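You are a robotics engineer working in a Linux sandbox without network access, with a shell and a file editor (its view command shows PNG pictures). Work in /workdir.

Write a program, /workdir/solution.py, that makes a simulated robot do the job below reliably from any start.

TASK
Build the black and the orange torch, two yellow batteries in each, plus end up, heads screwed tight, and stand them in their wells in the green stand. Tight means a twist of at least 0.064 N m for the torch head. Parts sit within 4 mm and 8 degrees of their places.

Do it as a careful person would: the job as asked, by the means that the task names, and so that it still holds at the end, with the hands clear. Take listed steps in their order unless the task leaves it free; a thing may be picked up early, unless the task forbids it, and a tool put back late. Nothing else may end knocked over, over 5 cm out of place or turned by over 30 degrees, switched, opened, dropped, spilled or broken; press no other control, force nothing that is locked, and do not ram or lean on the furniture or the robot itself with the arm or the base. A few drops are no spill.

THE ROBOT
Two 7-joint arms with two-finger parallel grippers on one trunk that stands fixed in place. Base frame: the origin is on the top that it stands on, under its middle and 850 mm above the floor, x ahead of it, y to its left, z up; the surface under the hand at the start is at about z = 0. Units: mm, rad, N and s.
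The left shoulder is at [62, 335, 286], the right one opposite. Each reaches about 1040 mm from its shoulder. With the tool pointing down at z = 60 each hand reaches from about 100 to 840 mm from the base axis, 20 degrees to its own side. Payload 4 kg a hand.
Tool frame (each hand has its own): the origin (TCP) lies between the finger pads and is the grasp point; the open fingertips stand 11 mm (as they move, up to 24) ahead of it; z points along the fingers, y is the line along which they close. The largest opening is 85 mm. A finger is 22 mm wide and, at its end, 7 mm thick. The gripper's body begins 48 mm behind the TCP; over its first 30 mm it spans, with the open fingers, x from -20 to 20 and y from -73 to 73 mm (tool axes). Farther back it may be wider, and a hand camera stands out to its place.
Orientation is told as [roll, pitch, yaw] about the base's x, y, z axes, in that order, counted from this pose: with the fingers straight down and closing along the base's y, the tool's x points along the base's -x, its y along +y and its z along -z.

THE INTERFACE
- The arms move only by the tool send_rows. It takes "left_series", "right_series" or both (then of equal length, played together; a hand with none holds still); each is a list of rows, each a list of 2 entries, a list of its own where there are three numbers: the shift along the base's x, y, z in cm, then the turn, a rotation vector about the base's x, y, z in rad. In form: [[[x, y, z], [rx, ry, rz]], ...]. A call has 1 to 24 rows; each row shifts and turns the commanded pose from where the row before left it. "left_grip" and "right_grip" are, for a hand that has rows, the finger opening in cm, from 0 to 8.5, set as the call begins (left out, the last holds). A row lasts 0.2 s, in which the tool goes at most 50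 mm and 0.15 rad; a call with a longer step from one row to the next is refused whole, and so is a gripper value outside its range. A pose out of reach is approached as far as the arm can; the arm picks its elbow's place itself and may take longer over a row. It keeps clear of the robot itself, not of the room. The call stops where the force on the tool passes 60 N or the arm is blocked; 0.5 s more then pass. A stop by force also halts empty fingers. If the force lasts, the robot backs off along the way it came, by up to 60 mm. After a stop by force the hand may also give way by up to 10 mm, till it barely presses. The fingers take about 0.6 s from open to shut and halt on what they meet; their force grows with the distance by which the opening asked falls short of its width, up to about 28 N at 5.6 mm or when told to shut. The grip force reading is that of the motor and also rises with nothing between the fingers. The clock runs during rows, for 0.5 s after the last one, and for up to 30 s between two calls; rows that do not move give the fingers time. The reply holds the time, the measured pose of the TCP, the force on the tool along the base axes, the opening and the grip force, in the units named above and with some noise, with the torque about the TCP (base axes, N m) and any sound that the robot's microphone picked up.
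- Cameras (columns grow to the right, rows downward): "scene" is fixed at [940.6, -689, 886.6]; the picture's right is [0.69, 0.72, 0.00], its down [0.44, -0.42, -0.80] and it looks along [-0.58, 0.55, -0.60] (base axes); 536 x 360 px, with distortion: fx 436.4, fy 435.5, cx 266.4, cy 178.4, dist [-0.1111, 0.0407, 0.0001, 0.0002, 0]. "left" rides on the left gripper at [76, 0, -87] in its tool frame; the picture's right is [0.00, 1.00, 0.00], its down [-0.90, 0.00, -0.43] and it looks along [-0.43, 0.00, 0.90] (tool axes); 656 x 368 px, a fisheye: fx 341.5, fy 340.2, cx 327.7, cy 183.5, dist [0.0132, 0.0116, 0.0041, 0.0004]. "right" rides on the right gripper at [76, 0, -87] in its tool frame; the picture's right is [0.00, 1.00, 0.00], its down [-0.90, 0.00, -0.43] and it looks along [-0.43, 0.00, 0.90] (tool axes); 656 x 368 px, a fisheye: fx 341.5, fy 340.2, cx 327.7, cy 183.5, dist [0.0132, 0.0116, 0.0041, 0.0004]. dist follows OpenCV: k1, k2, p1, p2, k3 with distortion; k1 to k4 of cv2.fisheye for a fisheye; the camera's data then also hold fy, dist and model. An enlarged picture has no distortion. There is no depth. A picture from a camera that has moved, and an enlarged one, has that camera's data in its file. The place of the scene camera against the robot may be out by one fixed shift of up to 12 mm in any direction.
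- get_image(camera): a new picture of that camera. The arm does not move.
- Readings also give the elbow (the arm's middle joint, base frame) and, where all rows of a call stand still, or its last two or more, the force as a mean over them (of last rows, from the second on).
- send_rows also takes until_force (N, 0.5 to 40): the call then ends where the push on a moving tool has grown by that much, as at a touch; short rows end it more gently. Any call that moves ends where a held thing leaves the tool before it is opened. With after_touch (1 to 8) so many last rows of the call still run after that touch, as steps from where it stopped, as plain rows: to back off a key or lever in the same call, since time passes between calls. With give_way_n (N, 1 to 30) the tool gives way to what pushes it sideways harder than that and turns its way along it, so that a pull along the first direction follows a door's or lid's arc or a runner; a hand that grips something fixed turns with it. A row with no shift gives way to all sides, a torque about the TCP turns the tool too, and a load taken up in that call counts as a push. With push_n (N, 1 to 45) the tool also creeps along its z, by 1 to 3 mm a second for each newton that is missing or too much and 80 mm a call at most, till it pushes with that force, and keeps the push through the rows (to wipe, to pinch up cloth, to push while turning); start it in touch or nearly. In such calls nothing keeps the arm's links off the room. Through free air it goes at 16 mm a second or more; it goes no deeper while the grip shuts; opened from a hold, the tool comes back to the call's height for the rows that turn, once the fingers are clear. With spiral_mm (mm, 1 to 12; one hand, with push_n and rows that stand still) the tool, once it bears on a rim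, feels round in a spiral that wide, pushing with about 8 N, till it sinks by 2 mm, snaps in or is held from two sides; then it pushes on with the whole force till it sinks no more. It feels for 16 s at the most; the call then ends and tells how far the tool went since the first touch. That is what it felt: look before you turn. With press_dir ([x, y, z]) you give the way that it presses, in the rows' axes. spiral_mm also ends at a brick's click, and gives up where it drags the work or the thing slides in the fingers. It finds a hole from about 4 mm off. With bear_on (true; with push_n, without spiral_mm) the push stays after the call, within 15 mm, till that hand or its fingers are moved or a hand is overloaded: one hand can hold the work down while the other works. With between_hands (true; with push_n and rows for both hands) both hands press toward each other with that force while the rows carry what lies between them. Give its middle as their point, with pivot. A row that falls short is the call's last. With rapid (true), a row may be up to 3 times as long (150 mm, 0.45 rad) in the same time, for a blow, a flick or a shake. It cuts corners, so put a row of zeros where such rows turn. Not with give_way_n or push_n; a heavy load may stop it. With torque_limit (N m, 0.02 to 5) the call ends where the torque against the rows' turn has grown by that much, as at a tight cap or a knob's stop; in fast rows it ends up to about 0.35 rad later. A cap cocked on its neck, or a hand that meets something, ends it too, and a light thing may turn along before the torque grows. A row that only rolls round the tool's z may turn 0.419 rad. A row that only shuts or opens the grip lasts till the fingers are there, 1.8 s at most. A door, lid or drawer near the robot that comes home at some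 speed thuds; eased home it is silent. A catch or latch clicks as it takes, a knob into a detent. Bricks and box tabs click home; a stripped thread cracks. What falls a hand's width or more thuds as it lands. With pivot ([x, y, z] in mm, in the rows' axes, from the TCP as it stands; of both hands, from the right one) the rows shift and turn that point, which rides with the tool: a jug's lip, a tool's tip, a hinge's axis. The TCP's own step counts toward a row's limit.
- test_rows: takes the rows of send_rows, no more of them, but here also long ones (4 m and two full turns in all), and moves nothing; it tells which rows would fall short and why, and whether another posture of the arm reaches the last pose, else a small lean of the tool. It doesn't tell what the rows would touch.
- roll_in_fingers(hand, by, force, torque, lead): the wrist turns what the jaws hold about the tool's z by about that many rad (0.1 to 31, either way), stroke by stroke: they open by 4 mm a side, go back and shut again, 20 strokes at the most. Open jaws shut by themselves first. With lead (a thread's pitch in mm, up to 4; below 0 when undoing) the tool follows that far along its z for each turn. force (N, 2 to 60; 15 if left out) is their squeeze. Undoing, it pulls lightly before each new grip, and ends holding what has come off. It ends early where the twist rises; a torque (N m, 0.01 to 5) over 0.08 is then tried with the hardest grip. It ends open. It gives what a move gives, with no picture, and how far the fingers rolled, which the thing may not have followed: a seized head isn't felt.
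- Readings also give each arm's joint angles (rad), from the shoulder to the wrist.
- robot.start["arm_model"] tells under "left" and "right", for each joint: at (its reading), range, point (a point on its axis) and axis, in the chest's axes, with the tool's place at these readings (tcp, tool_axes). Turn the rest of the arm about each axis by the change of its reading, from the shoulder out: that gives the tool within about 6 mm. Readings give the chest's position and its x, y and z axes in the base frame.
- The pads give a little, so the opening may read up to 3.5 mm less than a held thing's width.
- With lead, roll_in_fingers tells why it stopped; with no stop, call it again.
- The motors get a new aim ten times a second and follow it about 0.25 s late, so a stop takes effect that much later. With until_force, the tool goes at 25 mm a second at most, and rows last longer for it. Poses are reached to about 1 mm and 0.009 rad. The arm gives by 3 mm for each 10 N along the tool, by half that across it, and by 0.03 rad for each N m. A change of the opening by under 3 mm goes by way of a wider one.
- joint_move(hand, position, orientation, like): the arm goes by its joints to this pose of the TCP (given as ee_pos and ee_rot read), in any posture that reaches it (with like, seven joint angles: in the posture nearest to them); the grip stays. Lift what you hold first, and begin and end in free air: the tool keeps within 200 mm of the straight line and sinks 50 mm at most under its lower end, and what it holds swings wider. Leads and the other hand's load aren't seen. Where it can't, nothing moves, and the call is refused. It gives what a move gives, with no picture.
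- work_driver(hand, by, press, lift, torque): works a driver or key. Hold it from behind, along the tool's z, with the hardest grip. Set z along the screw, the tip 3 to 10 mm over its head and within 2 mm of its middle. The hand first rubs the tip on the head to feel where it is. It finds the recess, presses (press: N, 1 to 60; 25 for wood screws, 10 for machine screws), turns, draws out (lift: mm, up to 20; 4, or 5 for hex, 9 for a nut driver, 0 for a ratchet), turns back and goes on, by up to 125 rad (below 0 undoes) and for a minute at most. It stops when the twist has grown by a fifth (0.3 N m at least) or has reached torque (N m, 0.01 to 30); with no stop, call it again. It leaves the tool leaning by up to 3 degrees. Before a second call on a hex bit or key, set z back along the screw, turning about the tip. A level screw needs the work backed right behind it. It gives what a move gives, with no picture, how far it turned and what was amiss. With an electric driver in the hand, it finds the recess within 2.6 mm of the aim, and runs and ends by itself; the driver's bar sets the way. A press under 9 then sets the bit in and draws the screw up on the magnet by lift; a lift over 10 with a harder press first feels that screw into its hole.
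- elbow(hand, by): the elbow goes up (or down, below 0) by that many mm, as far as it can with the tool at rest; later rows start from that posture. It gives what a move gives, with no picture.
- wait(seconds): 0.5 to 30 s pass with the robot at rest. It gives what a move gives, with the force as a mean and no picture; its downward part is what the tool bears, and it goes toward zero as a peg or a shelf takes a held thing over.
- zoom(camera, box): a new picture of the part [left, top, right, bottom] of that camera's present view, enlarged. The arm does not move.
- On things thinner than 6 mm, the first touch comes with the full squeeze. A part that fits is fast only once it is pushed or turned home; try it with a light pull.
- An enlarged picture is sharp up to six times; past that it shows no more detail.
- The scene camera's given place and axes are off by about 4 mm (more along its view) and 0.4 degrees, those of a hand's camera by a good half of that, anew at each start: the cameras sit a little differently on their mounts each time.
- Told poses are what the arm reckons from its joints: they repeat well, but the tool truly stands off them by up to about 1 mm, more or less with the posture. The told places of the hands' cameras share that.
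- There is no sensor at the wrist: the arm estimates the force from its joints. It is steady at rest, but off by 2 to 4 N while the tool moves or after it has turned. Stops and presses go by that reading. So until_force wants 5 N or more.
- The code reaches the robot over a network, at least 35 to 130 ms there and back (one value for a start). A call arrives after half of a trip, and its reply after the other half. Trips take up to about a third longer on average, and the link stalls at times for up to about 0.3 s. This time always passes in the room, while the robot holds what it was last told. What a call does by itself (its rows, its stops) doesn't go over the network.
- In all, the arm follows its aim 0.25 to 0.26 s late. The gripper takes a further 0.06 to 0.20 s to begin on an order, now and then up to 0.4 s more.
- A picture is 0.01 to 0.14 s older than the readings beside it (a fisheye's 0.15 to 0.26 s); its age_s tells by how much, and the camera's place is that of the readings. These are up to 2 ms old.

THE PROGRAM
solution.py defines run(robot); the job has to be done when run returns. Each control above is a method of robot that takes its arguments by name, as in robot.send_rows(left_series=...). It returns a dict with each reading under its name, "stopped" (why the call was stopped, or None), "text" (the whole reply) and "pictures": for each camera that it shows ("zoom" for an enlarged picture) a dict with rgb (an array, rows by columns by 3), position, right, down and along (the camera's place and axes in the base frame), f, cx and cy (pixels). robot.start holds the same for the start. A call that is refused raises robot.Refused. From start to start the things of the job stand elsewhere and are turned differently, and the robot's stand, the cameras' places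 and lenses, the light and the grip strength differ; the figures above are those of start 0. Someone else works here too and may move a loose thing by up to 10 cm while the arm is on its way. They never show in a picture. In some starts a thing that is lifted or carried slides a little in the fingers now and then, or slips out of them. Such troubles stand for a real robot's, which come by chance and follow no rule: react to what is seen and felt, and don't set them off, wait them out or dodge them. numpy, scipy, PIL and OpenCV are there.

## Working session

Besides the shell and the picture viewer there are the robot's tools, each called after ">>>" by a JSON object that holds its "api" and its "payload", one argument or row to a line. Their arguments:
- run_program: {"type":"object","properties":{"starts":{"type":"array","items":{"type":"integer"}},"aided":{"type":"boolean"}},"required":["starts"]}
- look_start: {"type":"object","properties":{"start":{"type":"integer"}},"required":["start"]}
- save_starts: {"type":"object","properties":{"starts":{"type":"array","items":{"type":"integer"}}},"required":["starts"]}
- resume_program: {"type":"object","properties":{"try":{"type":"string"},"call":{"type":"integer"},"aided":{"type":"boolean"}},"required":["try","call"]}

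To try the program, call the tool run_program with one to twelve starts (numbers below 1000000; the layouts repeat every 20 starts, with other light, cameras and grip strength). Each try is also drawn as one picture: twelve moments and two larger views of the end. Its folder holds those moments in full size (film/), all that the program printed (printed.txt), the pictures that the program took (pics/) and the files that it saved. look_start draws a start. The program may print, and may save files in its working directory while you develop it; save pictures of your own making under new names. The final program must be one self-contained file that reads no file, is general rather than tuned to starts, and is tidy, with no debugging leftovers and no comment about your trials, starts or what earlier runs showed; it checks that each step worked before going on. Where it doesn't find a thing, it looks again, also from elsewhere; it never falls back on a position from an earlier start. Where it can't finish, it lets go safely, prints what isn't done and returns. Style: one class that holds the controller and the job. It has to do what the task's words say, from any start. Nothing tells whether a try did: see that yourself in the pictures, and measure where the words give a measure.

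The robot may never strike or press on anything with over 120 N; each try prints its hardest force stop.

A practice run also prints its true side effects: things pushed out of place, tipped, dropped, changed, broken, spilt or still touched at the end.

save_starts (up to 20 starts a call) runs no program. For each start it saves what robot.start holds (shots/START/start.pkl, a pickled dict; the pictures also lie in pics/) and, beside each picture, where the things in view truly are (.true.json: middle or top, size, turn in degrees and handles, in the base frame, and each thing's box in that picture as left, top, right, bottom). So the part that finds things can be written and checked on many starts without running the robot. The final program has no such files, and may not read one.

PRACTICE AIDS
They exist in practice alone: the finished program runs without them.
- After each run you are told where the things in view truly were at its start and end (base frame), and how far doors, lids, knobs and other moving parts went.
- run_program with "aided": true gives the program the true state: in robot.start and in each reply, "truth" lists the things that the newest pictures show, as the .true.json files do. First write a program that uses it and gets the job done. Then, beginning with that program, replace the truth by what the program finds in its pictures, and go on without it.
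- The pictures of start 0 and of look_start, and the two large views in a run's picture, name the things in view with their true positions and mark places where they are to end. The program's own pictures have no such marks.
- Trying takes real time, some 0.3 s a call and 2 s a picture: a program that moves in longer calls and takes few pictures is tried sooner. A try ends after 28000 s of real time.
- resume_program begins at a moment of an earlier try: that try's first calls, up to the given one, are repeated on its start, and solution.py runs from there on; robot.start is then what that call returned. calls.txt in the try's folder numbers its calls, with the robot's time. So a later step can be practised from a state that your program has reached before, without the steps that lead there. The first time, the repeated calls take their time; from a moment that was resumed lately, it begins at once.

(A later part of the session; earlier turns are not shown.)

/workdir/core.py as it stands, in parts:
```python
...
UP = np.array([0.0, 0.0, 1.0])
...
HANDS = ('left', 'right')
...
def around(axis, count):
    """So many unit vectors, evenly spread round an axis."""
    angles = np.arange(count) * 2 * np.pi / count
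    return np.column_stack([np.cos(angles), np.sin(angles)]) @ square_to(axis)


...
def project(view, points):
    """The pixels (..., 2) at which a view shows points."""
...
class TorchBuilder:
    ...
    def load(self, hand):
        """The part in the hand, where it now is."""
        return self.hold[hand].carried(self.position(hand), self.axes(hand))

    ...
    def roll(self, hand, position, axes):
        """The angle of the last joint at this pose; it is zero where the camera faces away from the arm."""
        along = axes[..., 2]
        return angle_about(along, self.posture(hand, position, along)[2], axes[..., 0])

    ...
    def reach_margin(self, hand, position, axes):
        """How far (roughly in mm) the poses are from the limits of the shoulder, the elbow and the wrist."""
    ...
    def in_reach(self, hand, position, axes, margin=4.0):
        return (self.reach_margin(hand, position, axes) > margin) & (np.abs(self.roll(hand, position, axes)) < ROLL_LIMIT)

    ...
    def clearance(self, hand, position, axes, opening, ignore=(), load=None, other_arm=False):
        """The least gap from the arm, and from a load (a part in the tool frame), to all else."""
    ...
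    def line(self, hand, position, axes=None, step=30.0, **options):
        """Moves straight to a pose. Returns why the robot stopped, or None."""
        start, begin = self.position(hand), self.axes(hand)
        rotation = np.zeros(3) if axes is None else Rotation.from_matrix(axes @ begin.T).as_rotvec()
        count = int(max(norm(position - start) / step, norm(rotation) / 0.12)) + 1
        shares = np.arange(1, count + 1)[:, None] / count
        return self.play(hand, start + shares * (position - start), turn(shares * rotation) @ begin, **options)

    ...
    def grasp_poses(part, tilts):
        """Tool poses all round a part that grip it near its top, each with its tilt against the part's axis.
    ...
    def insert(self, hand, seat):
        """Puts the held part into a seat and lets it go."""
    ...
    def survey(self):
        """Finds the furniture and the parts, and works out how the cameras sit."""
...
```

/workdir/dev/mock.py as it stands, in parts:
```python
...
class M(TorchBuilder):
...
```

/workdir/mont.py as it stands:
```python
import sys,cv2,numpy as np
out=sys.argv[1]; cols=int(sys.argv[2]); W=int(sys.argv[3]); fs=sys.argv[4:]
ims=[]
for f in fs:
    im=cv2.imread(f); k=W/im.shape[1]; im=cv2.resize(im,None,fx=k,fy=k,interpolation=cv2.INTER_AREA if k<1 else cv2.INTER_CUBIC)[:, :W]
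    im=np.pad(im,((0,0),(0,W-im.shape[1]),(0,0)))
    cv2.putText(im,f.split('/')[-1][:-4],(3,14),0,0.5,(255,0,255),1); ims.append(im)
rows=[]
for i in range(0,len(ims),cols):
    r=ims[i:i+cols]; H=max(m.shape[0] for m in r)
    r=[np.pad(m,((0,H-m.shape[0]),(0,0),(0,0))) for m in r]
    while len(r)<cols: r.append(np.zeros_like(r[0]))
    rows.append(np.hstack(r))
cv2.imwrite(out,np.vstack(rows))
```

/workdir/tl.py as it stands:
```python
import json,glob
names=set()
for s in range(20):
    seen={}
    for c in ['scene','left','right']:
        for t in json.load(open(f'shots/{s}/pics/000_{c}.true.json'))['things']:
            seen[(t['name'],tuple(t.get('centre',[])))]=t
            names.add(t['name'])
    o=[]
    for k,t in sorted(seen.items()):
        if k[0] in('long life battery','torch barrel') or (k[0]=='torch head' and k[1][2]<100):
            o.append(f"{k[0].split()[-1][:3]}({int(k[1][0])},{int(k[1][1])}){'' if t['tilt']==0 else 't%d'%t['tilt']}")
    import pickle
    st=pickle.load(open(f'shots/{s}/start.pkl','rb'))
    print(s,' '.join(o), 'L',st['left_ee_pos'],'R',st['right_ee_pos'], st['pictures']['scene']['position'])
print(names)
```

```bash
cd /workdir && cat src/e_job.py src/f_run.py
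```

```text
    # Handling

    @staticmethod
    def grasp_poses(part, tilts):
        """Tool poses all round a part that grip it near its top, each with its tilt against the part's axis.

        With a tilt above zero the camera sees the part more from the side.
        """
        tilt, toward = np.repeat(tilts, 24)[:, None], np.tile(around(part.axis, 24), (len(tilts), 1))
        axes = frame(-part.axis * np.cos(tilt) - toward * np.sin(tilt), toward * np.cos(tilt) - part.axis * np.sin(tilt))
        tip = fingertip(2 * part.radius)
        positions = part.top - (FINGER_REACH - tip * np.cos(tilt) - 11 * np.abs(np.sin(tilt))) * part.axis
        floor = min(part.top[2], part.foot[2]) - part.radius * norm(part.axis[:2])
        lowest = positions[:, 2] + tip * axes[:, 2, 2] - 11 * np.abs(axes[:, 2, 0])
        positions[:, 2] += np.maximum(floor + 2.5 - lowest, 0)
        fair = (axes[:, 2, 2] < -0.4) & (np.abs(axes[:, 2, 1]) < (0.1 if part.lying else 0.2))
        return positions[fair], axes[fair], tilt[fair, 0]

    def plan_grasp(self, part, seat, hands=HANDS, tilts=np.radians(np.arange(-90, 91, 15))):
        """The best grasp; if it may be, one with which the hand can take the part straight to the seat."""
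        options = []
        for hand in hands:
            for by_top, end in ((True, part), (False, replace(part, top=part.foot, axis=-part.axis))):
                positions, axes, tilt = self.grasp_poses(end, tilts)
                costs = np.minimum(np.abs(tilt) * 4, 5) + 3 * ((-1.1 < tilt) & (tilt < -0.4))
                costs += self.effort(hand, positions, axes)
                for play in (20.0, 10.0):
                    opening = 2 * part.radius + play
                    gaps = [self.room(hand, positions + rise * part.way_out, axes, opening, [part])
                            for rise in (0, 15, max(70, part.sunk + 35))]
                    total = costs + (20 - play) / 5 + np.maximum(20 - np.minimum(gaps[1], gaps[2] - 10), 0) / 4
                    options += [(total[i], abs(tilt[i]), by_top, Grasp(hand, positions[i], axes[i], opening, by_top))
                                for i in np.flatnonzero(np.min(gaps, axis=0) > 0.5)]
        axial = replace(part, top=np.zeros(3), axis=-UP, key=None)
        onward = {hand: self.seat_poses(OTHER[hand], axial, seat)[2].min() if seat else np.inf for hand in hands}
        least, best = np.inf, None
        for cost, tilt, by_top, grasp in sorted(options, key=lambda option: option[0]):
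            if cost > least:
                break
            if not by_top:
                cost += 9 + min(onward[grasp.hand], 8) if tilt < 1.1 else np.inf
            elif seat:
                further = self.seat_poses(grasp.hand, part.gripped(grasp.position, grasp.axes), seat)[2].min()
                grasp.direct = bool(np.isfinite(further))
                cost += further if grasp.direct or tilt > 1.1 else 8
            if cost < least:
                least, best = cost, grasp
        if best is None:
            raise Trouble(f'no hand can grip the {part}')
        return best

    def seat_poses(self, hand, hold, seat):
        """Tool poses that bring the held part's foot to the mouth of a seat, and their costs (inf: it can't be)."""
        keys = around(seat.axis, 24) if seat.key is None or hold.key is None else seat.key[None]
        positions, axes = hold.tool_poses(seat.top + hold.length * seat.axis, seat.axis, keys)
        opening = 2 * hold.radius + 16
        things = [part for part in self.parts if part.top is not None and norm(part.top - seat.top) < 10]
        gaps = [self.room(hand, positions - depth * seat.axis, axes, opening, things) for depth in (seat.depth - 14, -40)]
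        costs = self.strain(hand, positions + 40 * seat.axis, axes) + np.maximum(30 - gaps[1], 0) / 10
        return positions, axes, np.where(np.min(gaps, axis=0) > 6, costs, np.inf)

    def approach(self, part, seat, **limits):
        """Sets the open fingers of a fitting hand about a part. Returns the hand."""
        if part.top is None:
            self.search([part])
        grasp = self.plan_grasp(part, seat, **limits)
        hand = grasp.hand
        self.park(OTHER[hand])
        self.grip(hand, grasp.opening)
        self.hover(hand, grasp.position + 70 * part.way_out, grasp.axes, part.outline, part.top, part.axis)
        self.examine(hand, part)
        grasp = self.plan_grasp(part, seat, hands=[hand], **limits)
        above = grasp.position + (2 * part.radius + 8 if part.lying else FINGER_REACH + 9) * part.way_out
        self.grip(hand, grasp.opening)
        self.go(hand, above, grasp.axes)
        self.settle(hand, above, grasp.axes, part.way_out)
        for _ in range(2):
            if not self.line(hand, grasp.position, grasp.axes, step=4, until_force=7):
                return hand
        if norm(self.position(hand) - grasp.position) > 3:
            self.move(hand, above + 20 * part.way_out)
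            raise Trouble(f'the {hand} hand met something beside the {part}')
        return hand

    def take(self, hand, part, pose):
        """Shuts the fingers on a part at this pose. Returns whether they hold it."""
        self.grip(hand, 0)
        if not -6 < self.opening(hand) - 2 * part.radius < 3:
            self.grip(hand, 2 * part.radius + 20)
            return False
        hold = pose.gripped(self.position(hand), self.axes(hand))
        self.held[hand], self.hold[hand] = part, replace(hold, top=hold.top * [1, 0, 1], axis=unit(hold.axis * [1, 0, 1]))
        return True

    def pick(self, part, seat):
        hand = self.approach(part, seat)
        held = self.take(hand, part, part)
        self.shift(hand, (part.sunk + 35) * part.way_out, step=12)
        if not held:
            raise Trouble(f'the {hand} hand missed the {part}')

    def meeting(self, giver):
        """Poses of both hands at which the part that one holds by its foot can pass to the other."""
        taker, hold = OTHER[giver], self.hold[giver]
        tops = np.array([[x, y, z] for x in (260.0, 320, 380) for y in (-70, 0, 70) for z in (190, 260, 330)])
        directions = unit([[x, SIDE[taker], z] for x in (-0.6, -0.3, 0, 0.3, 0.6) for z in (-0.5, 0, 0.5)])
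        poses = [(*hold.tool_poses(top, axis, around(axis, 12)), np.tile(top, (12, 1)), np.tile(axis, (12, 1)))
                 for top in tops for axis in directions]
        positions, axes, tops, directions = (np.concatenate(column * 2) for column in zip(*poses))
        taking = frame(-directions, axes[:, :, 1] * np.repeat([1, -1], len(axes) // 2)[:, None])
        stops = [(giver, positions, axes), (giver, positions - 80 * axes[:, :, 2], axes), (taker, tops, taking),
                 (taker, tops + 90 * directions, taking)]
        ease = np.min([np.minimum(self.reach_margin(*stop), 100 * (ROLL_LIMIT - np.abs(self.roll(*stop))))
                       for stop in stops], axis=0)
        best = np.argsort(tops[:, 2] / 30 - np.minimum(ease, 35))[:200]
        gaps = np.min([self.room(hand, p[best], a[best], 65) for hand, p, a in stops], axis=0)
        if gaps.max() < 15:
            raise Trouble('the hands cannot meet')
        index = best[np.argmax(gaps >= min(30, gaps.max()))]
        return positions[index], axes[index], taking[index]

    def hand_over(self, giver):
        """Passes a part that is held by its foot to the other hand, which takes it by its top."""
        taker, part = OTHER[giver], self.held[giver]
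        position, axes, taking = self.meeting(giver)
        self.park(taker)
        self.go(giver, position, axes)
        self.grip(taker, 2 * part.radius + 22)
        pose = self.load(giver)
        self.go(taker, pose.top + 170 * pose.axis, taking)
        try:
            self.move(taker, pose.top + 65 * pose.axis, taking)
            self.check_hold(giver)
            view = self.close_up(taker, pose.top, pose.radius + 22)
            plane = square_to(pose.axis)
            top = match(view, pose.outline, [(pose.top, pose.axis, grid(*(16 * plane), step=1.2))], 1.2)[1]
            found = fit([view], pose.outline, top, pose.axis, np.vstack([20 * plane, 3 * pose.axis]), 0.06 * plane,
                        reaches=(2.5, 1.5, 0.8, 0.5))
            if found.share < 0.45:
                raise Trouble(f'the {part} does not show in the {giver} hand')
            pose = replace(pose, top=found.top, axis=found.axis)
            taking = frame(-pose.axis, taking[:, 0])
            goal = pose.top - (FINGER_REACH - fingertip(2 * part.radius)) * pose.axis
            self.settle(taker, goal + 32 * pose.axis, taking, pose.axis)
            self.line(taker, goal, taking, step=4, until_force=7)
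            self.check_hold(giver)
            if norm(self.position(taker) - goal) > 4 or not self.take(taker, part, pose):
                raise Trouble(f'the {taker} hand missed the {part}')
        except Trouble:
            self.shift(taker, -110 * self.axes(taker)[:, 2])
            raise
        self.release(giver, 22)
        self.shift(giver, -80 * self.axes(giver)[:, 2])
        self.park(giver)

    def depth(self, hand, seat):
        """How deep the foot of the held part is in a seat."""
        return (seat.top - self.load(hand).foot) @ seat.axis

    def lower(self, hand, seat, depth):
        """Lowers the held part gently along a seat's axis, until it is that deep or bears. Returns how deep it is."""
        for _ in range(3):
            before = self.depth(hand, seat)
            if not self.line(hand, self.position(hand) - (depth - before) * seat.axis, step=2, until_force=5):
                break
            if self.depth(hand, seat) < before + 1.5 or self.depth(hand, seat) > seat.depth - 2:
                break
        return self.depth(hand, seat)

    def feel_in(self, hand, seat):
        """Feels round on the rim of a seat, pushing lightly, until the held part sinks in."""
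        self.call('send_rows', **{hand + '_series': [STILL] * 3}, push_n=4, spiral_mm=4, press_dir=(-seat.axis).tolist())
        self.check_hold(hand)

    def align(self, hand, seat, height):
        """Sets the held part in line with a seat, its foot that high over the mouth."""
        hold = self.hold[hand]
        axes = swing(self.load(hand).axis, seat.axis) @ self.axes(hand)
        if seat.key is not None:
            axes = turn(seat.axis * angle_about(seat.axis, axes @ hold.key, seat.key)) @ axes
        mouth = seat.top - axes @ hold.foot
        self.go(hand, mouth + 28 * seat.axis, axes)
        self.settle(hand, mouth + height * seat.axis, axes, seat.axis)

    def insert(self, hand, seat):
        """Puts the held part into a seat and lets it go."""
        part = self.held[hand]
        self.park(OTHER[hand])
        positions, axes, costs = self.seat_poses(hand, self.hold[hand], seat)
        best = np.argmin(costs + self.effort(hand, positions, axes))
        self.hover(hand, positions[best] + 38 * seat.axis, axes[best], OUTLINES[seat.outline], seat.top, seat.axis)
        if not self.gauge(hand) or (seat.key is not None and self.hold[hand].key is None):
            raise Trouble(f'it does not show how the {part} sits in the hand')
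        view = dict(self.close_up(hand, seat.top, 36), cover=self.load(hand).spheres())
        found = fit_standing(view, OUTLINES[seat.outline], seat.top, seat.axis, 7)
        if found.share < 0.4:
            raise Trouble(f'the {seat.outline} is not to be seen')
        seat.top = found.top
        self.align(hand, seat, 6)
        if self.lower(hand, seat, 5) < 3:
            self.feel_in(hand, seat)
        depth = self.depth(hand, seat)
        if 3 <= depth < seat.depth - 1:
            depth = self.lower(hand, seat, seat.depth + 3 * seat.firm)
        if depth < (seat.depth - 2.5 if seat.firm else 0.75 * seat.depth):
            self.shift(hand, (depth + 30) * seat.axis, step=12)
            raise Trouble(f'the {part} did not go into the {seat.outline}')
        self.release(hand)
        self.shift(hand, 45 * seat.axis, step=20)

    def set_down(self, hand, seat=None):
        """Stands the held part on a free spot of the bench from which a hand can take it straight to the seat."""
        part = self.held[hand]
        spots = grid([240, 0, 0], [0, 330, 0], step=30) + [330, 30, 0]
        probes = np.concatenate([spots, np.zeros((len(spots), 1))], axis=1)[:, None]
        free = np.minimum(box_gaps(probes, np.vstack([self.boxes, MOUNTS])), sphere_gaps(probes, np.concatenate(self.loose_spheres())))
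        away = norm(aside(spots - self.position(hand), UP))
        if seat:
            away += norm(aside(spots - seat.top, UP))
        for index in np.argsort(away / 8 - np.minimum(free, 75))[:80]:
            place = Seat(None, spots[index], UP, 0.0, True)
            positions, axes, costs = self.seat_poses(hand, self.hold[hand], place)
            standing = Part(part.colour, part.kind, place.top + part.length * UP)
            try:
                if free[index] > 40 and np.isfinite(costs).any() and (not seat or self.plan_grasp(standing, seat).direct):
                    break
            except Trouble:
                continue
        else:
            raise Trouble(f'there is no room to set the {part} down')
        self.park(OTHER[hand])
        self.go(hand, positions + 38 * UP, axes, costs + self.effort(hand, positions, axes))
        self.align(hand, place, 8 if self.gauge(hand) else 26)
        self.lower(hand, place, 4)
        standing = self.load(hand)
        part.top, part.axis, part.key, part.sunk = standing.foot * [1, 1, 0] + part.length * UP, UP, standing.key, 0.0
        self.release(hand, 20)
        self.shift(hand, 45 * UP, step=20)

    def bring(self, part, seat, seated):
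        """Takes a part to a seat, turning it over or regripping it as needed, until seated() sees it there."""
        tries, in_doubt = 0, False
        for _ in range(20):
            hand = self.holder(part)
            try:
                if hand is None and in_doubt:
                    in_doubt = False
                    if seated():
                        return
                elif hand is None:
                    tries = 0
                    self.pick(part, seat)
                elif norm(self.hold[hand].foot) < norm(self.hold[hand].top):
                    self.hand_over(hand)
                elif tries < 2 and np.isfinite(self.seat_poses(hand, self.hold[hand], seat)[2]).any():
                    tries, in_doubt = tries + 1, True
                    self.insert(hand, seat)
                else:
                    in_doubt = False
                    self.set_down(hand, seat)
            except Trouble as trouble:
                print(trouble)
        raise Trouble(f'the {part} could not be put into the {seat.outline}')

    # The job

    def survey(self):
        """Finds the furniture and the parts, and works out how the cameras sit."""
        self.find_stand()
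        loose = [Part('yellow', 'battery') for _ in range(4)] + [Part('orange', 'barrel'), Part('orange', 'head')]
        barrel = Part('black', 'barrel', self.tube.top + (122 - TUBE_DEPTH) * self.tube.axis, self.tube.axis, sunk=TUBE_DEPTH)
        self.parts = loose + [barrel, Part('black', 'head', self.nest, -UP)]
        self.search(loose)
        self.wells['orange'].top = self.calibrate('right', 'orange well', self.wells['orange'].top, UP)[0].top
        found, views = self.calibrate('left', 'black rim', barrel.top, barrel.axis)
        barrel.top, barrel.axis = found.top, found.axis
        tabs = [tab for tab in (find_tab(view, found.top, found.axis) for view in views) if tab is not None]
        if not tabs:
            raise Trouble("the black barrel's switch is not to be seen")
        self.tube.top, self.tube.axis = found.top - (122 - TUBE_DEPTH) * found.axis, found.axis
        self.tube.key = across(np.median(tabs, axis=0), found.axis)

    def part(self, colour, kind):
        return next(part for part in self.parts if (part.colour, part.kind) == (colour, kind))

    def mount_barrel(self, colour):
        barrel = self.part(colour, 'barrel')
        if not barrel.sunk:
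            self.bring(barrel, self.tube, lambda: self.sits(barrel, self.tube, TUBE_DEPTH))

    def load_batteries(self, colour):
        barrel = self.part(colour, 'barrel')
        for count in (1, 2):
            batteries = [part for part in self.parts if part.kind == 'battery']
            battery = min(batteries, key=lambda part: np.inf if part.top is None else norm(part.top - barrel.top))

            def loaded():
                if self.count_batteries(barrel) == count:
                    return True
                battery.near, battery.top = barrel.top if battery.top is not None else battery.near, None
                return False

            self.bring(battery, Seat(colour + ' rim', barrel.top, barrel.axis, 50 - FINGER_REACH - 3, False), loaded)
            self.parts.remove(battery)

    def fit_head(self, colour):
        barrel, head = self.part(colour, 'barrel'), self.part(colour, 'head')
        rim = Seat(colour + ' rim', barrel.top, barrel.axis, 7.4, True)
        self.bring(head, rim, lambda: self.sits(head, rim, rim.depth))
        self.parts.remove(barrel)
        self.screw(head, rim)
        head.kind, head.top, head.sunk = 'torch', aside(head.top - rim.top, rim.axis) + rim.top + 20 * rim.axis, TUBE_DEPTH

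    def screw(self, head, rim):
        """Turns the head until the twist rises after the thread's full turn, and tries that twist once more."""
        hand = self.approach(head, None, tilts=np.zeros(1))
        turned = 0.0
        for _ in range(6):
            reply = self.call('roll_in_fingers', hand=hand, by=7.5, force=20, torque=TWIST, lead=2.6)
            rolled, rose = reply['fingers rolled'], 'twist' in str(reply['stopped'])
            turned += rolled
            if rose and turned > 4 and rolled < 0.3:
                self.shift(hand, 45 * head.axis, step=20)
                return
            if rose and turned <= 4:
                self.call('roll_in_fingers', hand=hand, by=-turned - 1, force=20, lead=-2.6)
                turned = 0.0
            if turned == 0 or not rose:
                self.grip(hand, 0)
                self.feel_in(hand, rim)
        self.grip(hand, 2 * head.radius + 20)
        self.shift(hand, 45 * head.axis, step=20)
        raise Trouble(f'the {head} does not screw tight')

    def stand(self, colour):
        torch, well = self.part(colour, 'torch'), self.wells[colour]
        self.bring(torch, well, lambda: self.sits(torch, well, well.depth))

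    def withdraw(self):
        """Sets down what a hand still holds, and takes both hands clear."""
        for hand in HANDS:
            try:
                if self.held[hand]:
                    self.set_down(hand)
            except Trouble as trouble:
                print(trouble)
        for hand in HANDS:
            try:
                self.park(hand)
            except Trouble as trouble:
                print(trouble)

    def work(self):
        steps = [('find the parts', self.survey, ())]
        for colour in ('black', 'orange'):
            steps += [(f'put the {colour} barrel in the tube', self.mount_barrel, (colour,)),
                      (f'load the {colour} barrel', self.load_batteries, (colour,)),
                      (f'screw on the {colour} head', self.fit_head, (colour,)),
                      (f'stand the {colour} torch in its well', self.stand, (colour,))]
        try:
            while steps:
                steps[0][1](*steps[0][2])
                steps.pop(0)
            print('Both torches are built and stand in their wells.')
        except Trouble as trouble:
            print(f'Stopped: {trouble}. Not done: ' + '; '.join(step[0] for step in steps) + '.')
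        self.withdraw()


def run(robot):
    TorchBuilder(robot).work()
```

```bash
cd /workdir && cat dev/mock.py; cat mockall.sh; cat dev/dbg.py; ls runs; ls dev
```

```text
"""kinematic stand-in: checks that the planners find ways on all layouts"""
import sys,pickle,json,time; sys.path.insert(0,'.')
from core import *
import core,warnings; warnings.simplefilter('ignore')
def truth(s):
    seen={}
    for c in ['scene','left','right']:
        for t in json.load(open(f'shots/{s}/pics/000_{c}.true.json'))['things']:
            seen[(t['name'],tuple(t.get('centre',[])))]=t
    return list(seen.values())
OFF=[(0,0),(50,-100),(50,-150),(0,0),(50,-50),(0,0),(0,0),(50,-100),(0,0),(0,100),(50,50),(0,0),(50,-50),(50,-50),(0,-50),(50,0),(50,-100),(50,-100),(50,-50),(0,0)]
class Rob:
    Refused=ValueError
    def __init__(s,n): s.start=pickle.load(open(f'shots/{n}/start.pkl','rb')); s.t=0; s.n=0
    def send_rows(s,**a):
        b=s.b; out={'stopped':None}; s.n+=1
        for h in HANDS:
            if h+'_series' not in a: continue
            p,R=b.position(h),b.axes(h); q=b.present_roll(h)
            for sh,ro in a[h+'_series']:
                assert norm(np.array(sh))<=5 and norm(np.array(ro))<=.15,(sh,ro)
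                p=p+np.array(sh)*10; R=turn(ro)@R; s.t+=.2
                r=b.roll(h,p,R); q=r+2*np.pi*np.round((q-r)/2/np.pi)
                m=b.reach_margin(h,p,R)
                if s.n>4 and (m<-8 or abs(q)>2.95): print('   !! reach',h,p.round(),round(m),round(q,2))
            s.t+=.6
            out[h+'_ee_pos']=p; out[h+'_ee_rot']=Rotation.from_matrix(R@TOOL_DOWN.T).as_euler('xyz')
            out[h+'_joint angles']=[0]*6+[q*b.roll_sign[h]]; out[h+'_elbow']=b.posture(h,p,R[:,2])[0]
            if h+'_grip' in a: out[h+'_grip_width']=a[h+'_grip']*10; s.t+=.8
        return out
    def roll_in_fingers(s,**a):
        s.k=getattr(s,'k',0)+1; s.t+=20
        return {'fingers rolled':5.6 if s.k%2 else .03,'stopped':'twist'}
    def wait(s,**a): return {'stopped':None}
class M(TorchBuilder):
    log=True
    def __init__(s,n,rng=None):
        r=Rob(n); super().__init__(r); r.b=s; s.n=n; s.rng=rng; s.carries=0; s.notes=[]
    def spot_wells(s,c):
        o=np.array([*OFF[s.n],0]); return np.array([395.5,-268,40])+o,np.array([395.5,-184,40])+o
    def search(s,wanted):
        T=truth(s.n); it=s.lookouts(None); [next(it) for _ in range(4)]
        bs=[t['centre'] for t in T if t['name']=='long life battery']
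        while len(bs)<4: bs.append([150,60*len(bs)-120,25]); s.notes.append('fake battery')
        for p in wanted:
            if p.kind=='battery': c=bs.pop()
            elif p.kind=='barrel': c=([t['centre'] for t in T if t['name']=='torch barrel' and t['tilt']<3]+[[200,-50,0]])[0]
            else: c=([t['centre'] for t in T if t['name']=='torch head' and t['centre'][2]<20]+[[150,-150,0]])[0]
            p.top=np.array([c[0],c[1],p.length],float)
    def close_up(s,*a): return None
    def examine(s,h,p):
        if p.kind=='barrel' and p.key is None: p.key=around(UP,12)[s.n%12]
    def gauge(s,h): return True
    def count_batteries(s,barrel):
        s.vantage(barrel.top,barrel.axis[None],170); barrel.cnt=getattr(barrel,'cnt',0)+1; return barrel.cnt
    def calibrate(s,hand,name,top,axis):
        try: super().calibrate(hand,name,top,axis)
        except (TypeError,AttributeError): pass
        return Fit(top,axis,1,100,None),[None]
    def take(s,h,part,pose):
        s.state[h+'_grip_width']=2*part.radius; g=s.grip; s.grip=lambda *a:None
        r=super().take(h,part,pose); del s.grip; s.carries+=1
        a=s.hold[h].axis; s.notes.append(f"{str(part)[0]}{part.kind[:3]}:{h[0]}{np.degrees(np.arctan2(-a[0],-a[2])):.0f}"); return r
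    def lower(s,h,seat,depth): return super().lower(h,seat,min(depth,seat.depth))
    def set_down(s,h,seat=None): super().set_down(h,seat); s.notes.append('(down)')
class V(dict): pass
core.fit_standing=lambda v,o,top,axis,span: Fit(top,axis,1,100,None)
core.fit=lambda v,o,top,axis,*a,**k: Fit(top,axis,1,100,np.zeros(6))
core.match=lambda v,o,g,b:(1,g[0][0],g[0][1])
core.find_tab=lambda v,top,axis: across(np.array([-1,-.15,0]),axis)
M.close_up=lambda s,c,*a: {}
def cal(s,hand,name,top,axis):
    try: TorchBuilder.calibrate(s,hand,name,top,axis)
    except KeyError: pass
    return Fit(top,axis,1,100,None),[None]
M.calibrate=cal
if __name__=='__main__':
    for n in map(int,sys.argv[1:]):
        t=time.time(); b=M(n); b.work(); print(n,OFF[n],'sim %.0f'%b.robot.t,'calls',b.robot.n,'cpu %.0f'%(time.time()-t),b.carries,' '.join(b.notes),flush=True)
export OMP_NUM_THREADS=1 OPENBLAS_NUM_THREADS=1; (python3 dev/mock.py 0 1 2 3 4 5 6 7 8 9 > /tmp/m1.txt 2>&1 & python3 dev/mock.py 10 11 12 13 14 15 16 17 18 19 > /tmp/m2.txt 2>&1; wait); cat /tmp/m1.txt /tmp/m2.txt | grep -v "^Both" | uniq -c | cut -c1-220


# ---- development only ----
import pickle
class Dev(TorchBuilder):
    n=0; tag=''; verbose=True
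    def call(self, control, **a):
        r=super().call(control,**a); self.n+=1
        if self.verbose and control not in ('zoom','get_image','test_rows'):
            hs=[h for h in HANDS if h+'_series' in a or a.get('hand')==h] or HANDS
            for h in hs:
                l=self.state
                print(f"#{self.n} {control[:4]} {h[0]} t{l['clock']} n{len(a.get(h+'_series',[]))} p{l[h+'_ee_pos']} F{l[h+'_wrist_force']} M{l[h+'_moment']} w{l[h+'_grip_width']} g{l[h+'_grasp_force']}",{k:v for k,v in a.items() if 'series' not in k and k!='hand'} or '', l['stopped'] or '')
            ex=[x for x in r['text'].split('\n') if not x.startswith(('clock','left_','right_','chest','left joints allow','right joints allow'))]
            if ex: print('    >>',ex)
        return r
    def keep(self,name,view):
        pickle.dump({k:v for k,v in view.items() if k!='planes'},open(name+'.pkl','wb')); cv2.imwrite(name+'.png',view['rgb'][...,::-1]); return view
    def bench0(self,off=(0,0)):
        self.boxes=np.vstack([MAST,FURNITURE+[395.5+off[0],-226+off[1],0,0,0,0]])
    def pose(self,h,p,along=(0,0,-1),roll=0.):
        p=np.array(p,float); return p,self.rolled(h,p,unit(along),roll)
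002_start9
003_start0
004_start0
005_start0
006_start0
007_start20
008_start20
009_start20
010_start20
cal.py
cal2.py
core_old.py
dbg.py
e1.py
e2.py
e3.py
e4.py
e5.py
e6.py
e7.py
e8.py
ex.py
lib.py
mock.py
ortho.py
rect.py
t1.py
t2.py
```

```bash
cd /workdir && cat > dev/t3.py <<'E'
import sys; sys.path.insert(0,'.'); sys.path.insert(0,'dev')
from mock import *
b=M(15); b.survey()
p=[q for q in b.parts if q.kind=='battery' and q.top[0]<110][0]
print(p.top,[q.top for q in b.parts])
for hand in HANDS:
    pos,axes,tilt=b.grasp_poses(p,np.radians(np.arange(-90,91,15)))
    r=b.in_reach(hand,pos,axes)
    print(hand,len(pos),r.sum())
    for rise in (0,15,70):
        g=b.clearance(hand,pos+rise*UP,axes,36,[p]); rr=b.in_reach(hand,pos+rise*UP,axes)
        i=np.argsort(-np.where(rr,g,-999))[:5]
        print(rise,[(round(np.degrees(tilt[k])),round(g[k],1),axes[k,:,2].round(2).tolist()) for k in i])
        i=np.argsort(-g)[:3]
        print('  any',[(round(np.degrees(tilt[k])),round(g[k],1),round(float(b.reach_margin(hand,pos[k]+rise*UP,axes[k])),1),round(float(b.roll(hand,pos[k],axes[k])),2)) for k in i])
E
python3 dev/t3.py; python3 tl.py | head -40
```

```text
[92.  7. 50.] [array([ 330., -108.,   50.]), array([168.,  -1.,  50.]), array([243., -14.,  50.]), array([92.,  7., 50.]), array([ 264., -159.,  122.]), array([256., -81.,  30.]), array([392.28029413, 263.11949577, 222.26415987]), array([373., 177.,  36.])]
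left 216 96
0 [(15, np.float64(-6.1), [-0.25, -0.07, -0.97]), (-15, np.float64(-6.1), [-0.25, -0.07, -0.97]), (60, np.float64(-9.1), [-0.84, -0.22, -0.5]), (-15, np.float64(-9.2), [-0.22, -0.13, -0.97]), (15, np.float64(-9.2), [-0.22, -0.13, -0.97])]
  any [(15, np.float64(-6.1), 29.8, -0.89), (-15, np.float64(-6.1), 29.8, 2.25), (-60, np.float64(-9.1), 142.8, 3.04)]
15 [(0, np.float64(-3.5), [-0.0, -0.0, -1.0]), (0, np.float64(-5.9), [-0.0, -0.0, -1.0]), (15, np.float64(-6.1), [-0.25, -0.07, -0.97]), (-15, np.float64(-6.1), [-0.25, -0.07, -0.97]), (0, np.float64(-8.0), [-0.0, -0.0, -1.0])]
  any [(0, np.float64(-3.5), 27.3, -1.73), (0, np.float64(-5.9), 27.3, -2.0), (15, np.float64(-6.1), 38.6, -0.89)]
70 [(0, np.float64(-2.1), [-0.0, -0.0, -1.0]), (0, np.float64(-5.9), [-0.0, -0.0, -1.0]), (15, np.float64(-6.1), [-0.25, -0.07, -0.97]), (-15, np.float64(-6.1), [-0.25, -0.07, -0.97]), (45, np.float64(-6.2), [-0.68, -0.18, -0.71])]
  any [(0, np.float64(-2.1), 67.2, -1.73), (0, np.float64(-5.9), 67.2, -2.0), (15, np.float64(-6.1), 73.9, -0.89)]
right 216 99
0 [(15, np.float64(-6.1), [-0.25, -0.07, -0.97]), (-15, np.float64(-6.1), [-0.25, -0.07, -0.97]), (60, np.float64(-9.1), [-0.84, -0.22, -0.5]), (-15, np.float64(-9.2), [-0.22, -0.13, -0.97]), (15, np.float64(-9.2), [-0.22, -0.13, -0.97])]
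  any [(15, np.float64(-6.1), 66.3, 0.68), (-15, np.float64(-6.1), 66.3, -2.46), (-60, np.float64(-9.1), 117.0, -2.87)]
15 [(0, np.float64(-3.5), [-0.0, -0.0, -1.0]), (0, np.float64(-5.9), [-0.0, -0.0, -1.0]), (15, np.float64(-6.1), [-0.25, -0.07, -0.97]), (-15, np.float64(-6.1), [-0.25, -0.07, -0.97]), (0, np.float64(-8.0), [-0.0, -0.0, -1.0])]
  any [(0, np.float64(-3.5), 32.4, 1.21), (0, np.float64(-5.9), 32.4, 0.95), (15, np.float64(-6.1), 74.9, 0.68)]
70 [(0, np.float64(-2.1), [-0.0, -0.0, -1.0]), (0, np.float64(-5.9), [-0.0, -0.0, -1.0]), (15, np.float64(-6.1), [-0.25, -0.07, -0.97]), (-15, np.float64(-6.1), [-0.25, -0.07, -0.97]), (45, np.float64(-6.2), [-0.68, -0.18, -0.71])]
  any [(0, np.float64(-2.1), 70.8, 1.21), (0, np.float64(-5.9), 70.8, 0.95), (15, np.float64(-6.1), 107.9, 0.68)]
0 bat(71,-133) bat(157,161) bat(284,-174) bat(493,229) bar(287,-124) bar(338,270)t8 hea(207,-97) hea(323,177)t180 L [365.5, 89.6, 347.9] R [423.8, -177.7, 362.6] [ 940.6 -689.   886.6]
1 bat(205,-276) bat(217,-198) bat(261,125) bat(272,-200) bar(188,-91) bar(388,170)t8 hea(330,-262) hea(373,77)t180 L [366.8, 83.9, 328.3] R [303.9, -223.1, 414.5] [  55.5  -51.4 1092.9]
2 bat(29,-126) bat(209,-205) bat(285,50) bat(401,-267) bar(228,-124) bar(388,120)t8 hea(273,-277) hea(373,27)t180 L [459.6, -10.7, 375.2] R [471.8, -439.5, 342.0] [ 129.7  -16.9 1165.2]
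3 bat(28,-136) bat(119,-51) bat(213,200) bat(215,48) bar(299,-130) bar(338,270)t8 hea(259,-57) hea(323,177)t180 L [438.6, 320.5, 327.5] R [459.7, 0.6, 362.0] [-163.6  373.7  904.3]
4 bat(247,-125) bat(276,70) bat(284,-70) bat(430,-152) bar(165,-126) bar(388,220)t8 hea(260,-195) hea(373,127)t180 L [421.0, 184.4, 349.3] R [324.5, -190.2, 420.4] [   34.1 -1100.4   797.5]
5 bat(52,-186) bat(172,-122) bat(227,124) bat(244,-77) bar(83,-67) bar(338,270)t8 hea(192,-17) hea(323,177)t180 L [436.2, 324.2, 319.4] R [368.1, -78.8, 418.3] [  38.5  -60.9 1066.6]
6 bat(57,-163) bat(266,-29) bat(302,-149) bat(311,-96) bar(110,34) bar(338,270)t8 hea(238,-112) hea(323,177)t180 L [336.5, 167.3, 410.2] R [356.1, -120.1, 369.2] [  25.    73.4 1043.1]
7 bat(145,-113) bat(262,66) bat(311,-90) bat(320,-242) bar(132,-226) bar(388,170)t8 hea(263,-176) hea(373,77)t180 L [366.3, 84.3, 393.7] R [310.2, -212.5, 404.9] [234.8 657.6 745. ]
8 bat(150,45) bat(186,198) bat(207,262) bat(474,6) bar(74,-69) bar(338,270)t8 hea(153,-151) hea(323,177)t180 L [399.0, 483.4, 346.6] R [376.6, -5.9, 398.2] [ -73.3  -39.6 1083.6]
9 bat(67,159) bat(213,207) bat(265,47) bat(267,-40) bar(-40,97) bar(338,370)t8 hea(146,-41) hea(323,277)t180 L [399.7, 367.7, 338.2] R [372.1, -54.6, 384.5] [ -40.8  192.9 1044.6]
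10 bat(45,73) bat(90,-32) bat(103,-84) bat(363,-27) bar(202,95) bar(388,320)t8 hea(276,-99) hea(373,227)t180 L [329.4, 181.0, 415.5] R [366.2, -87.3, 389.1] [  40.4   81.5 1125.6]
11 bat(83,-102) bat(208,114) bat(210,198) bat(326,-116) bar(205,28) bar(338,270)t8 hea(214,-84) hea(323,177)t180 L [387.8, 246.3, 347.5] R [370.1, -64.8, 354.2] [-316.4  273.7  949.5]
12 bat(121,-7) bat(139,-204) bat(176,-69) bat(538,162) bar(47,-109) bar(388,220)t8 hea(242,-157) hea(373,127)t180 L [423.4, 179.2, 329.8] R [461.9, -287.3, 318.8] [ -89.  -141.3 1041.9]
13 bat(112,-82) bat(165,-154) bat(215,-183) bat(283,161) bar(339,-97) bar(388,220)t8 hea(288,-170) hea(373,127)t180 L [332.8, 175.9, 415.9] R [364.6, -91.5, 406.2] [ 447.8 -789.8  665.5]
14 bat(108,-66) bat(136,-183) bat(217,116) bat(326,-135) bar(252,-156) bar(338,220)t8 hea(242,-53) hea(323,127)t180 L [412.9, 201.9, 352.1] R [362.3, -102.4, 385.2] [ 447.5 -717.8  728.2]
15 bat(92,7) bat(168,-1) bat(243,-14) bat(330,-108) bar(264,-159) bar(388,270)t8 hea(256,-81) hea(373,177)t180 L [380.8, 257.8, 382.5] R [369.7, -72.1, 404.7] [ 762.3 -787.9  992.8]
16 bat(129,-193) bat(168,-23) bat(263,-22) bat(314,-154) bar(162,92) bar(388,170)t8 hea(245,-145) hea(373,77)t180 L [542.7, 33.0, 319.4] R [506.9, -436.9, 329.9] [ 356.6   -9.4 1093.2]
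17 bat(168,87) bat(249,-134) bat(295,-174) bat(348,-142) bar(214,-53) bar(388,170)t8 hea(253,-247) hea(373,77)t180 L [365.0, 90.5, 339.3] R [361.8, -284.1, 335.5] [612.4 576.4 638.3]
18 bat(93,25) bat(99,-77) bat(370,-139) bat(500,157) bar(228,23) bar(388,220)t8 hea(304,-125) hea(373,127)t180 L [353.3, 129.8, 414.1] R [442.6, -127.0, 317.3] [ 180.  -106.8 1048.6]
19 bat(46,-141) bat(154,-40) bat(209,-157) bat(317,-116) bar(101,-95) bar(338,271)t8 hea(242,-56) hea(323,177)t180 L [354.5, 125.8, 393.4] R [348.4, -141.8, 423.3] [ 127.5  -59.2 1080.1]
{'torch barrel', 'limit switch roller lever', 'black torch switch', 'torch head', 'green torch switch', 'sprung fixture plate', 'red torch switch', 'optical fibre', 'black torch tail spring', 'white wire', 'alkaline battery', 'inspection lamp switch', 'torch bulb', 'torch', 'rechargeable battery', 'long life battery', 'orange torch switch', 'banana plug', 'blue torch switch'}
```

>>> {"api": "look_start", "payload": {
  "start": 15
}}

```text
clock: 0.0
left_ee_pos: [380.8, 257.8, 382.5]
left_ee_rot: [-0.002, -0.002, 0.0]
left_wrist_force: [0.0, 0.0, 0.0]
left_moment: [0.0, 0.0, 0.0]
left_grip_width: 85.2
left_grasp_force: 0.1
left_joint angles: [2.1, -0.459, 1.321, 1.609, 0.445, 1.642, 2.37]
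left_elbow: [160.0, 480.9, 666.1]
right_ee_pos: [369.7, -72.1, 404.7]
right_ee_rot: [0.0, -0.001, 0.0]
right_wrist_force: [0.0, 0.0, 0.0]
right_moment: [0.0, 0.0, 0.0]
right_grip_width: 85.2
right_grasp_force: 0.0
right_joint angles: [0.66, 0.215, -0.044, 1.302, 0.01, 1.625, 2.44]
right_elbow: [134.0, -280.0, 697.1]
chest position: [-0.1, -0.0, 285.9]
chest axes: [[1.0, -0.0002, 0.0], [0.0002, 1.0, 0.0], [0.0, 0.0, 1.0]]
pictures: runs/011_start15/pics/000_scene.png, runs/011_start15/pics/000_right.png, runs/011_start15/pics/000_left.png
```

View /workdir/runs/011_start15/pics/000_scene.png

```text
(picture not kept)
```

```bash
cd /workdir && python3 mont.py v/m.png 3 700 shots/15/pics/000_scene.png shots/13/pics/000_scene.png shots/17/pics/000_scene.png shots/4/pics/000_scene.png shots/7/pics/000_scene.png shots/0/pics/000_scene.png; echo ok
```

```text
ok
```

View /workdir/v/m.png

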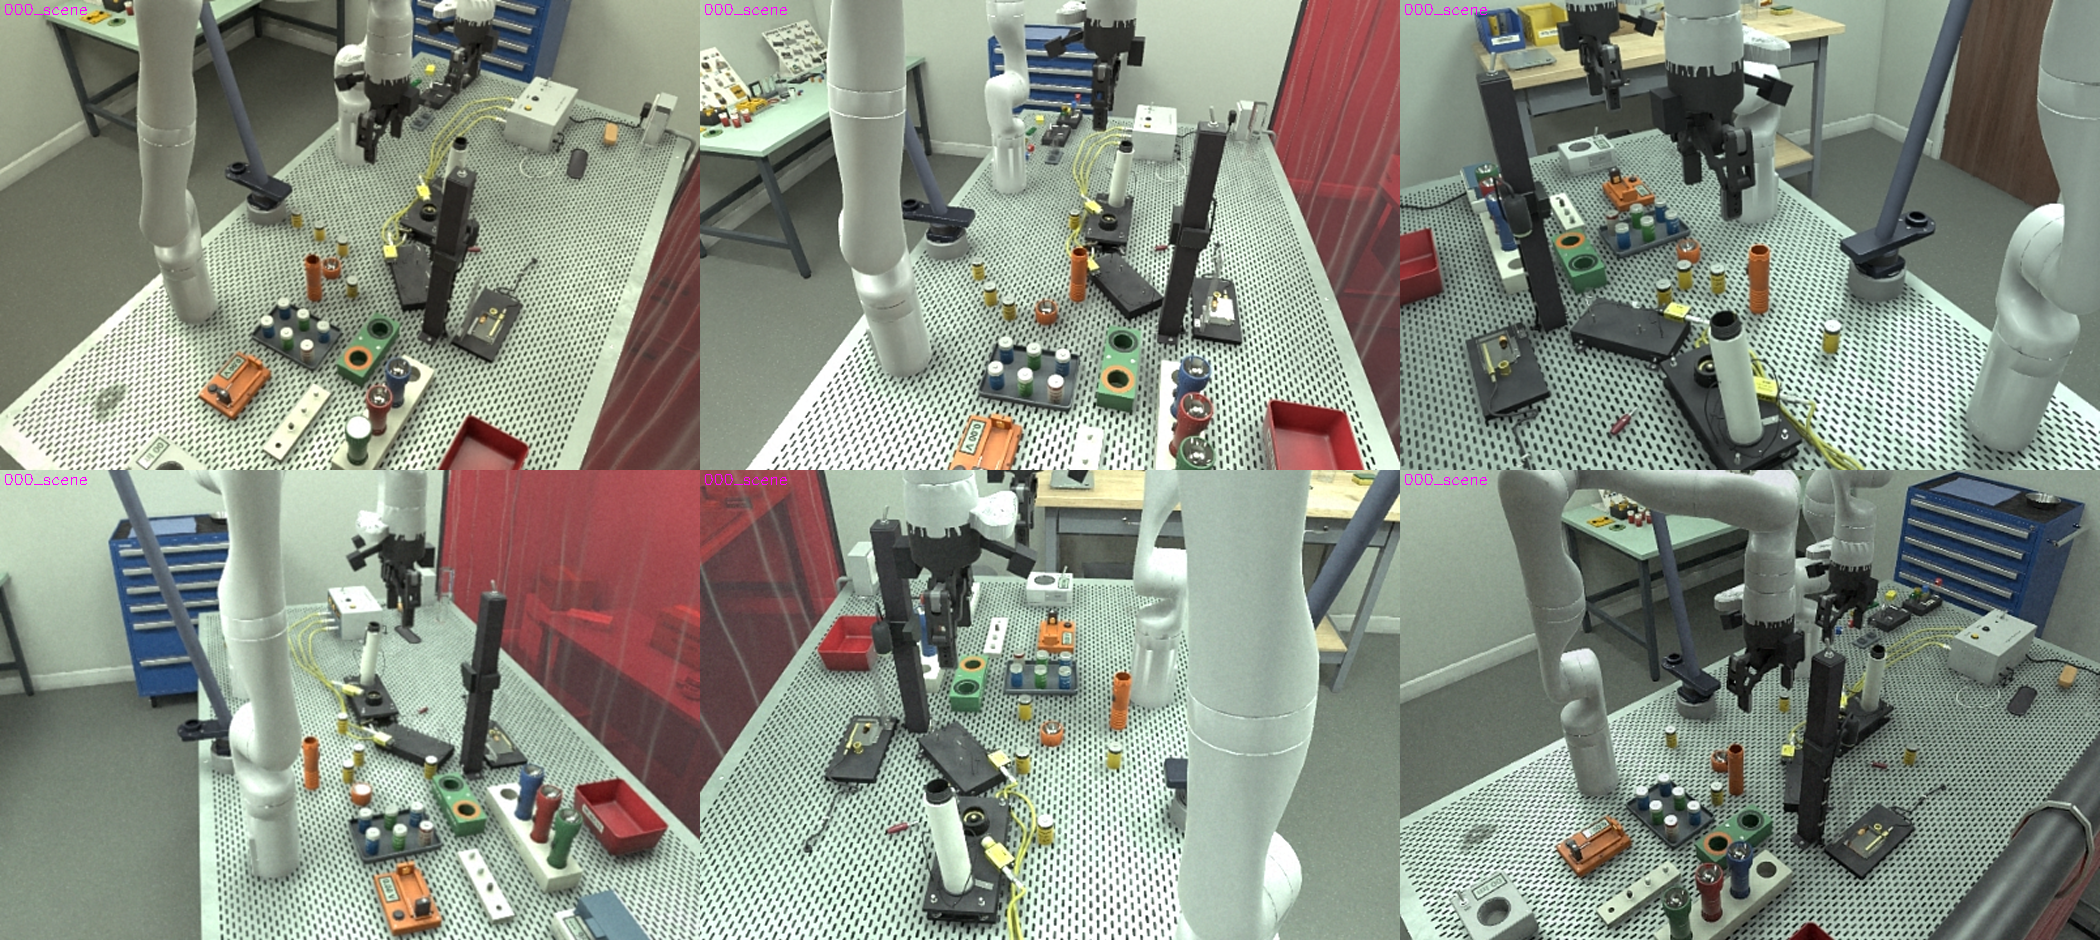

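```bash
cd /workdir && cat > dev/t4.py <<'E'
import sys,pickle; sys.path.insert(0,'.')
from core import *
def view(s,c):
    p=pickle.load(open(f'shots/{s}/start.pkl','rb'))['pictures'][c]
    return dict(p,eye=np.array(p['position'],float),axes=np.column_stack([p[k] for k in ('right','down','along')]))
out=[]
for s in (15,13,17,0,18,10,12,9):
    v=view(s,'scene'); c=project(v,np.array([0,0,80.])); k=7
    M=np.array([[k,0,350-k*c[0]],[0,k,300-k*c[1]]]); im=cv2.warpAffine(v['rgb'],M,(700,600),flags=cv2.INTER_CUBIC)
    for (x0,x1,y,z0,z1) in [(-70,70,22,92,112)]:
        P=np.array([[x,yy,z] for x in (x0,x1) for yy in (-y,y) for z in (z0,z1)],float); q=project(v,P)*k+M[:,2]
        for i in range(8):
            for b in (1,2,4):
                if not i&b: cv2.line(im,tuple(q[i].astype(int)),tuple(q[i|b].astype(int)),(255,0,0),1)
    q=project(v,38*around(UP,30))*k+M[:,2]
    for a in q: cv2.circle(im,tuple(a.astype(int)),1,(255,0,255))
    out.append(im)
cv2.imwrite('v/m.png',np.vstack([np.hstack(out[:4]),np.hstack(out[4:])])[...,::-1])
E
python3 dev/t4.py
```

```text
(no output)
```

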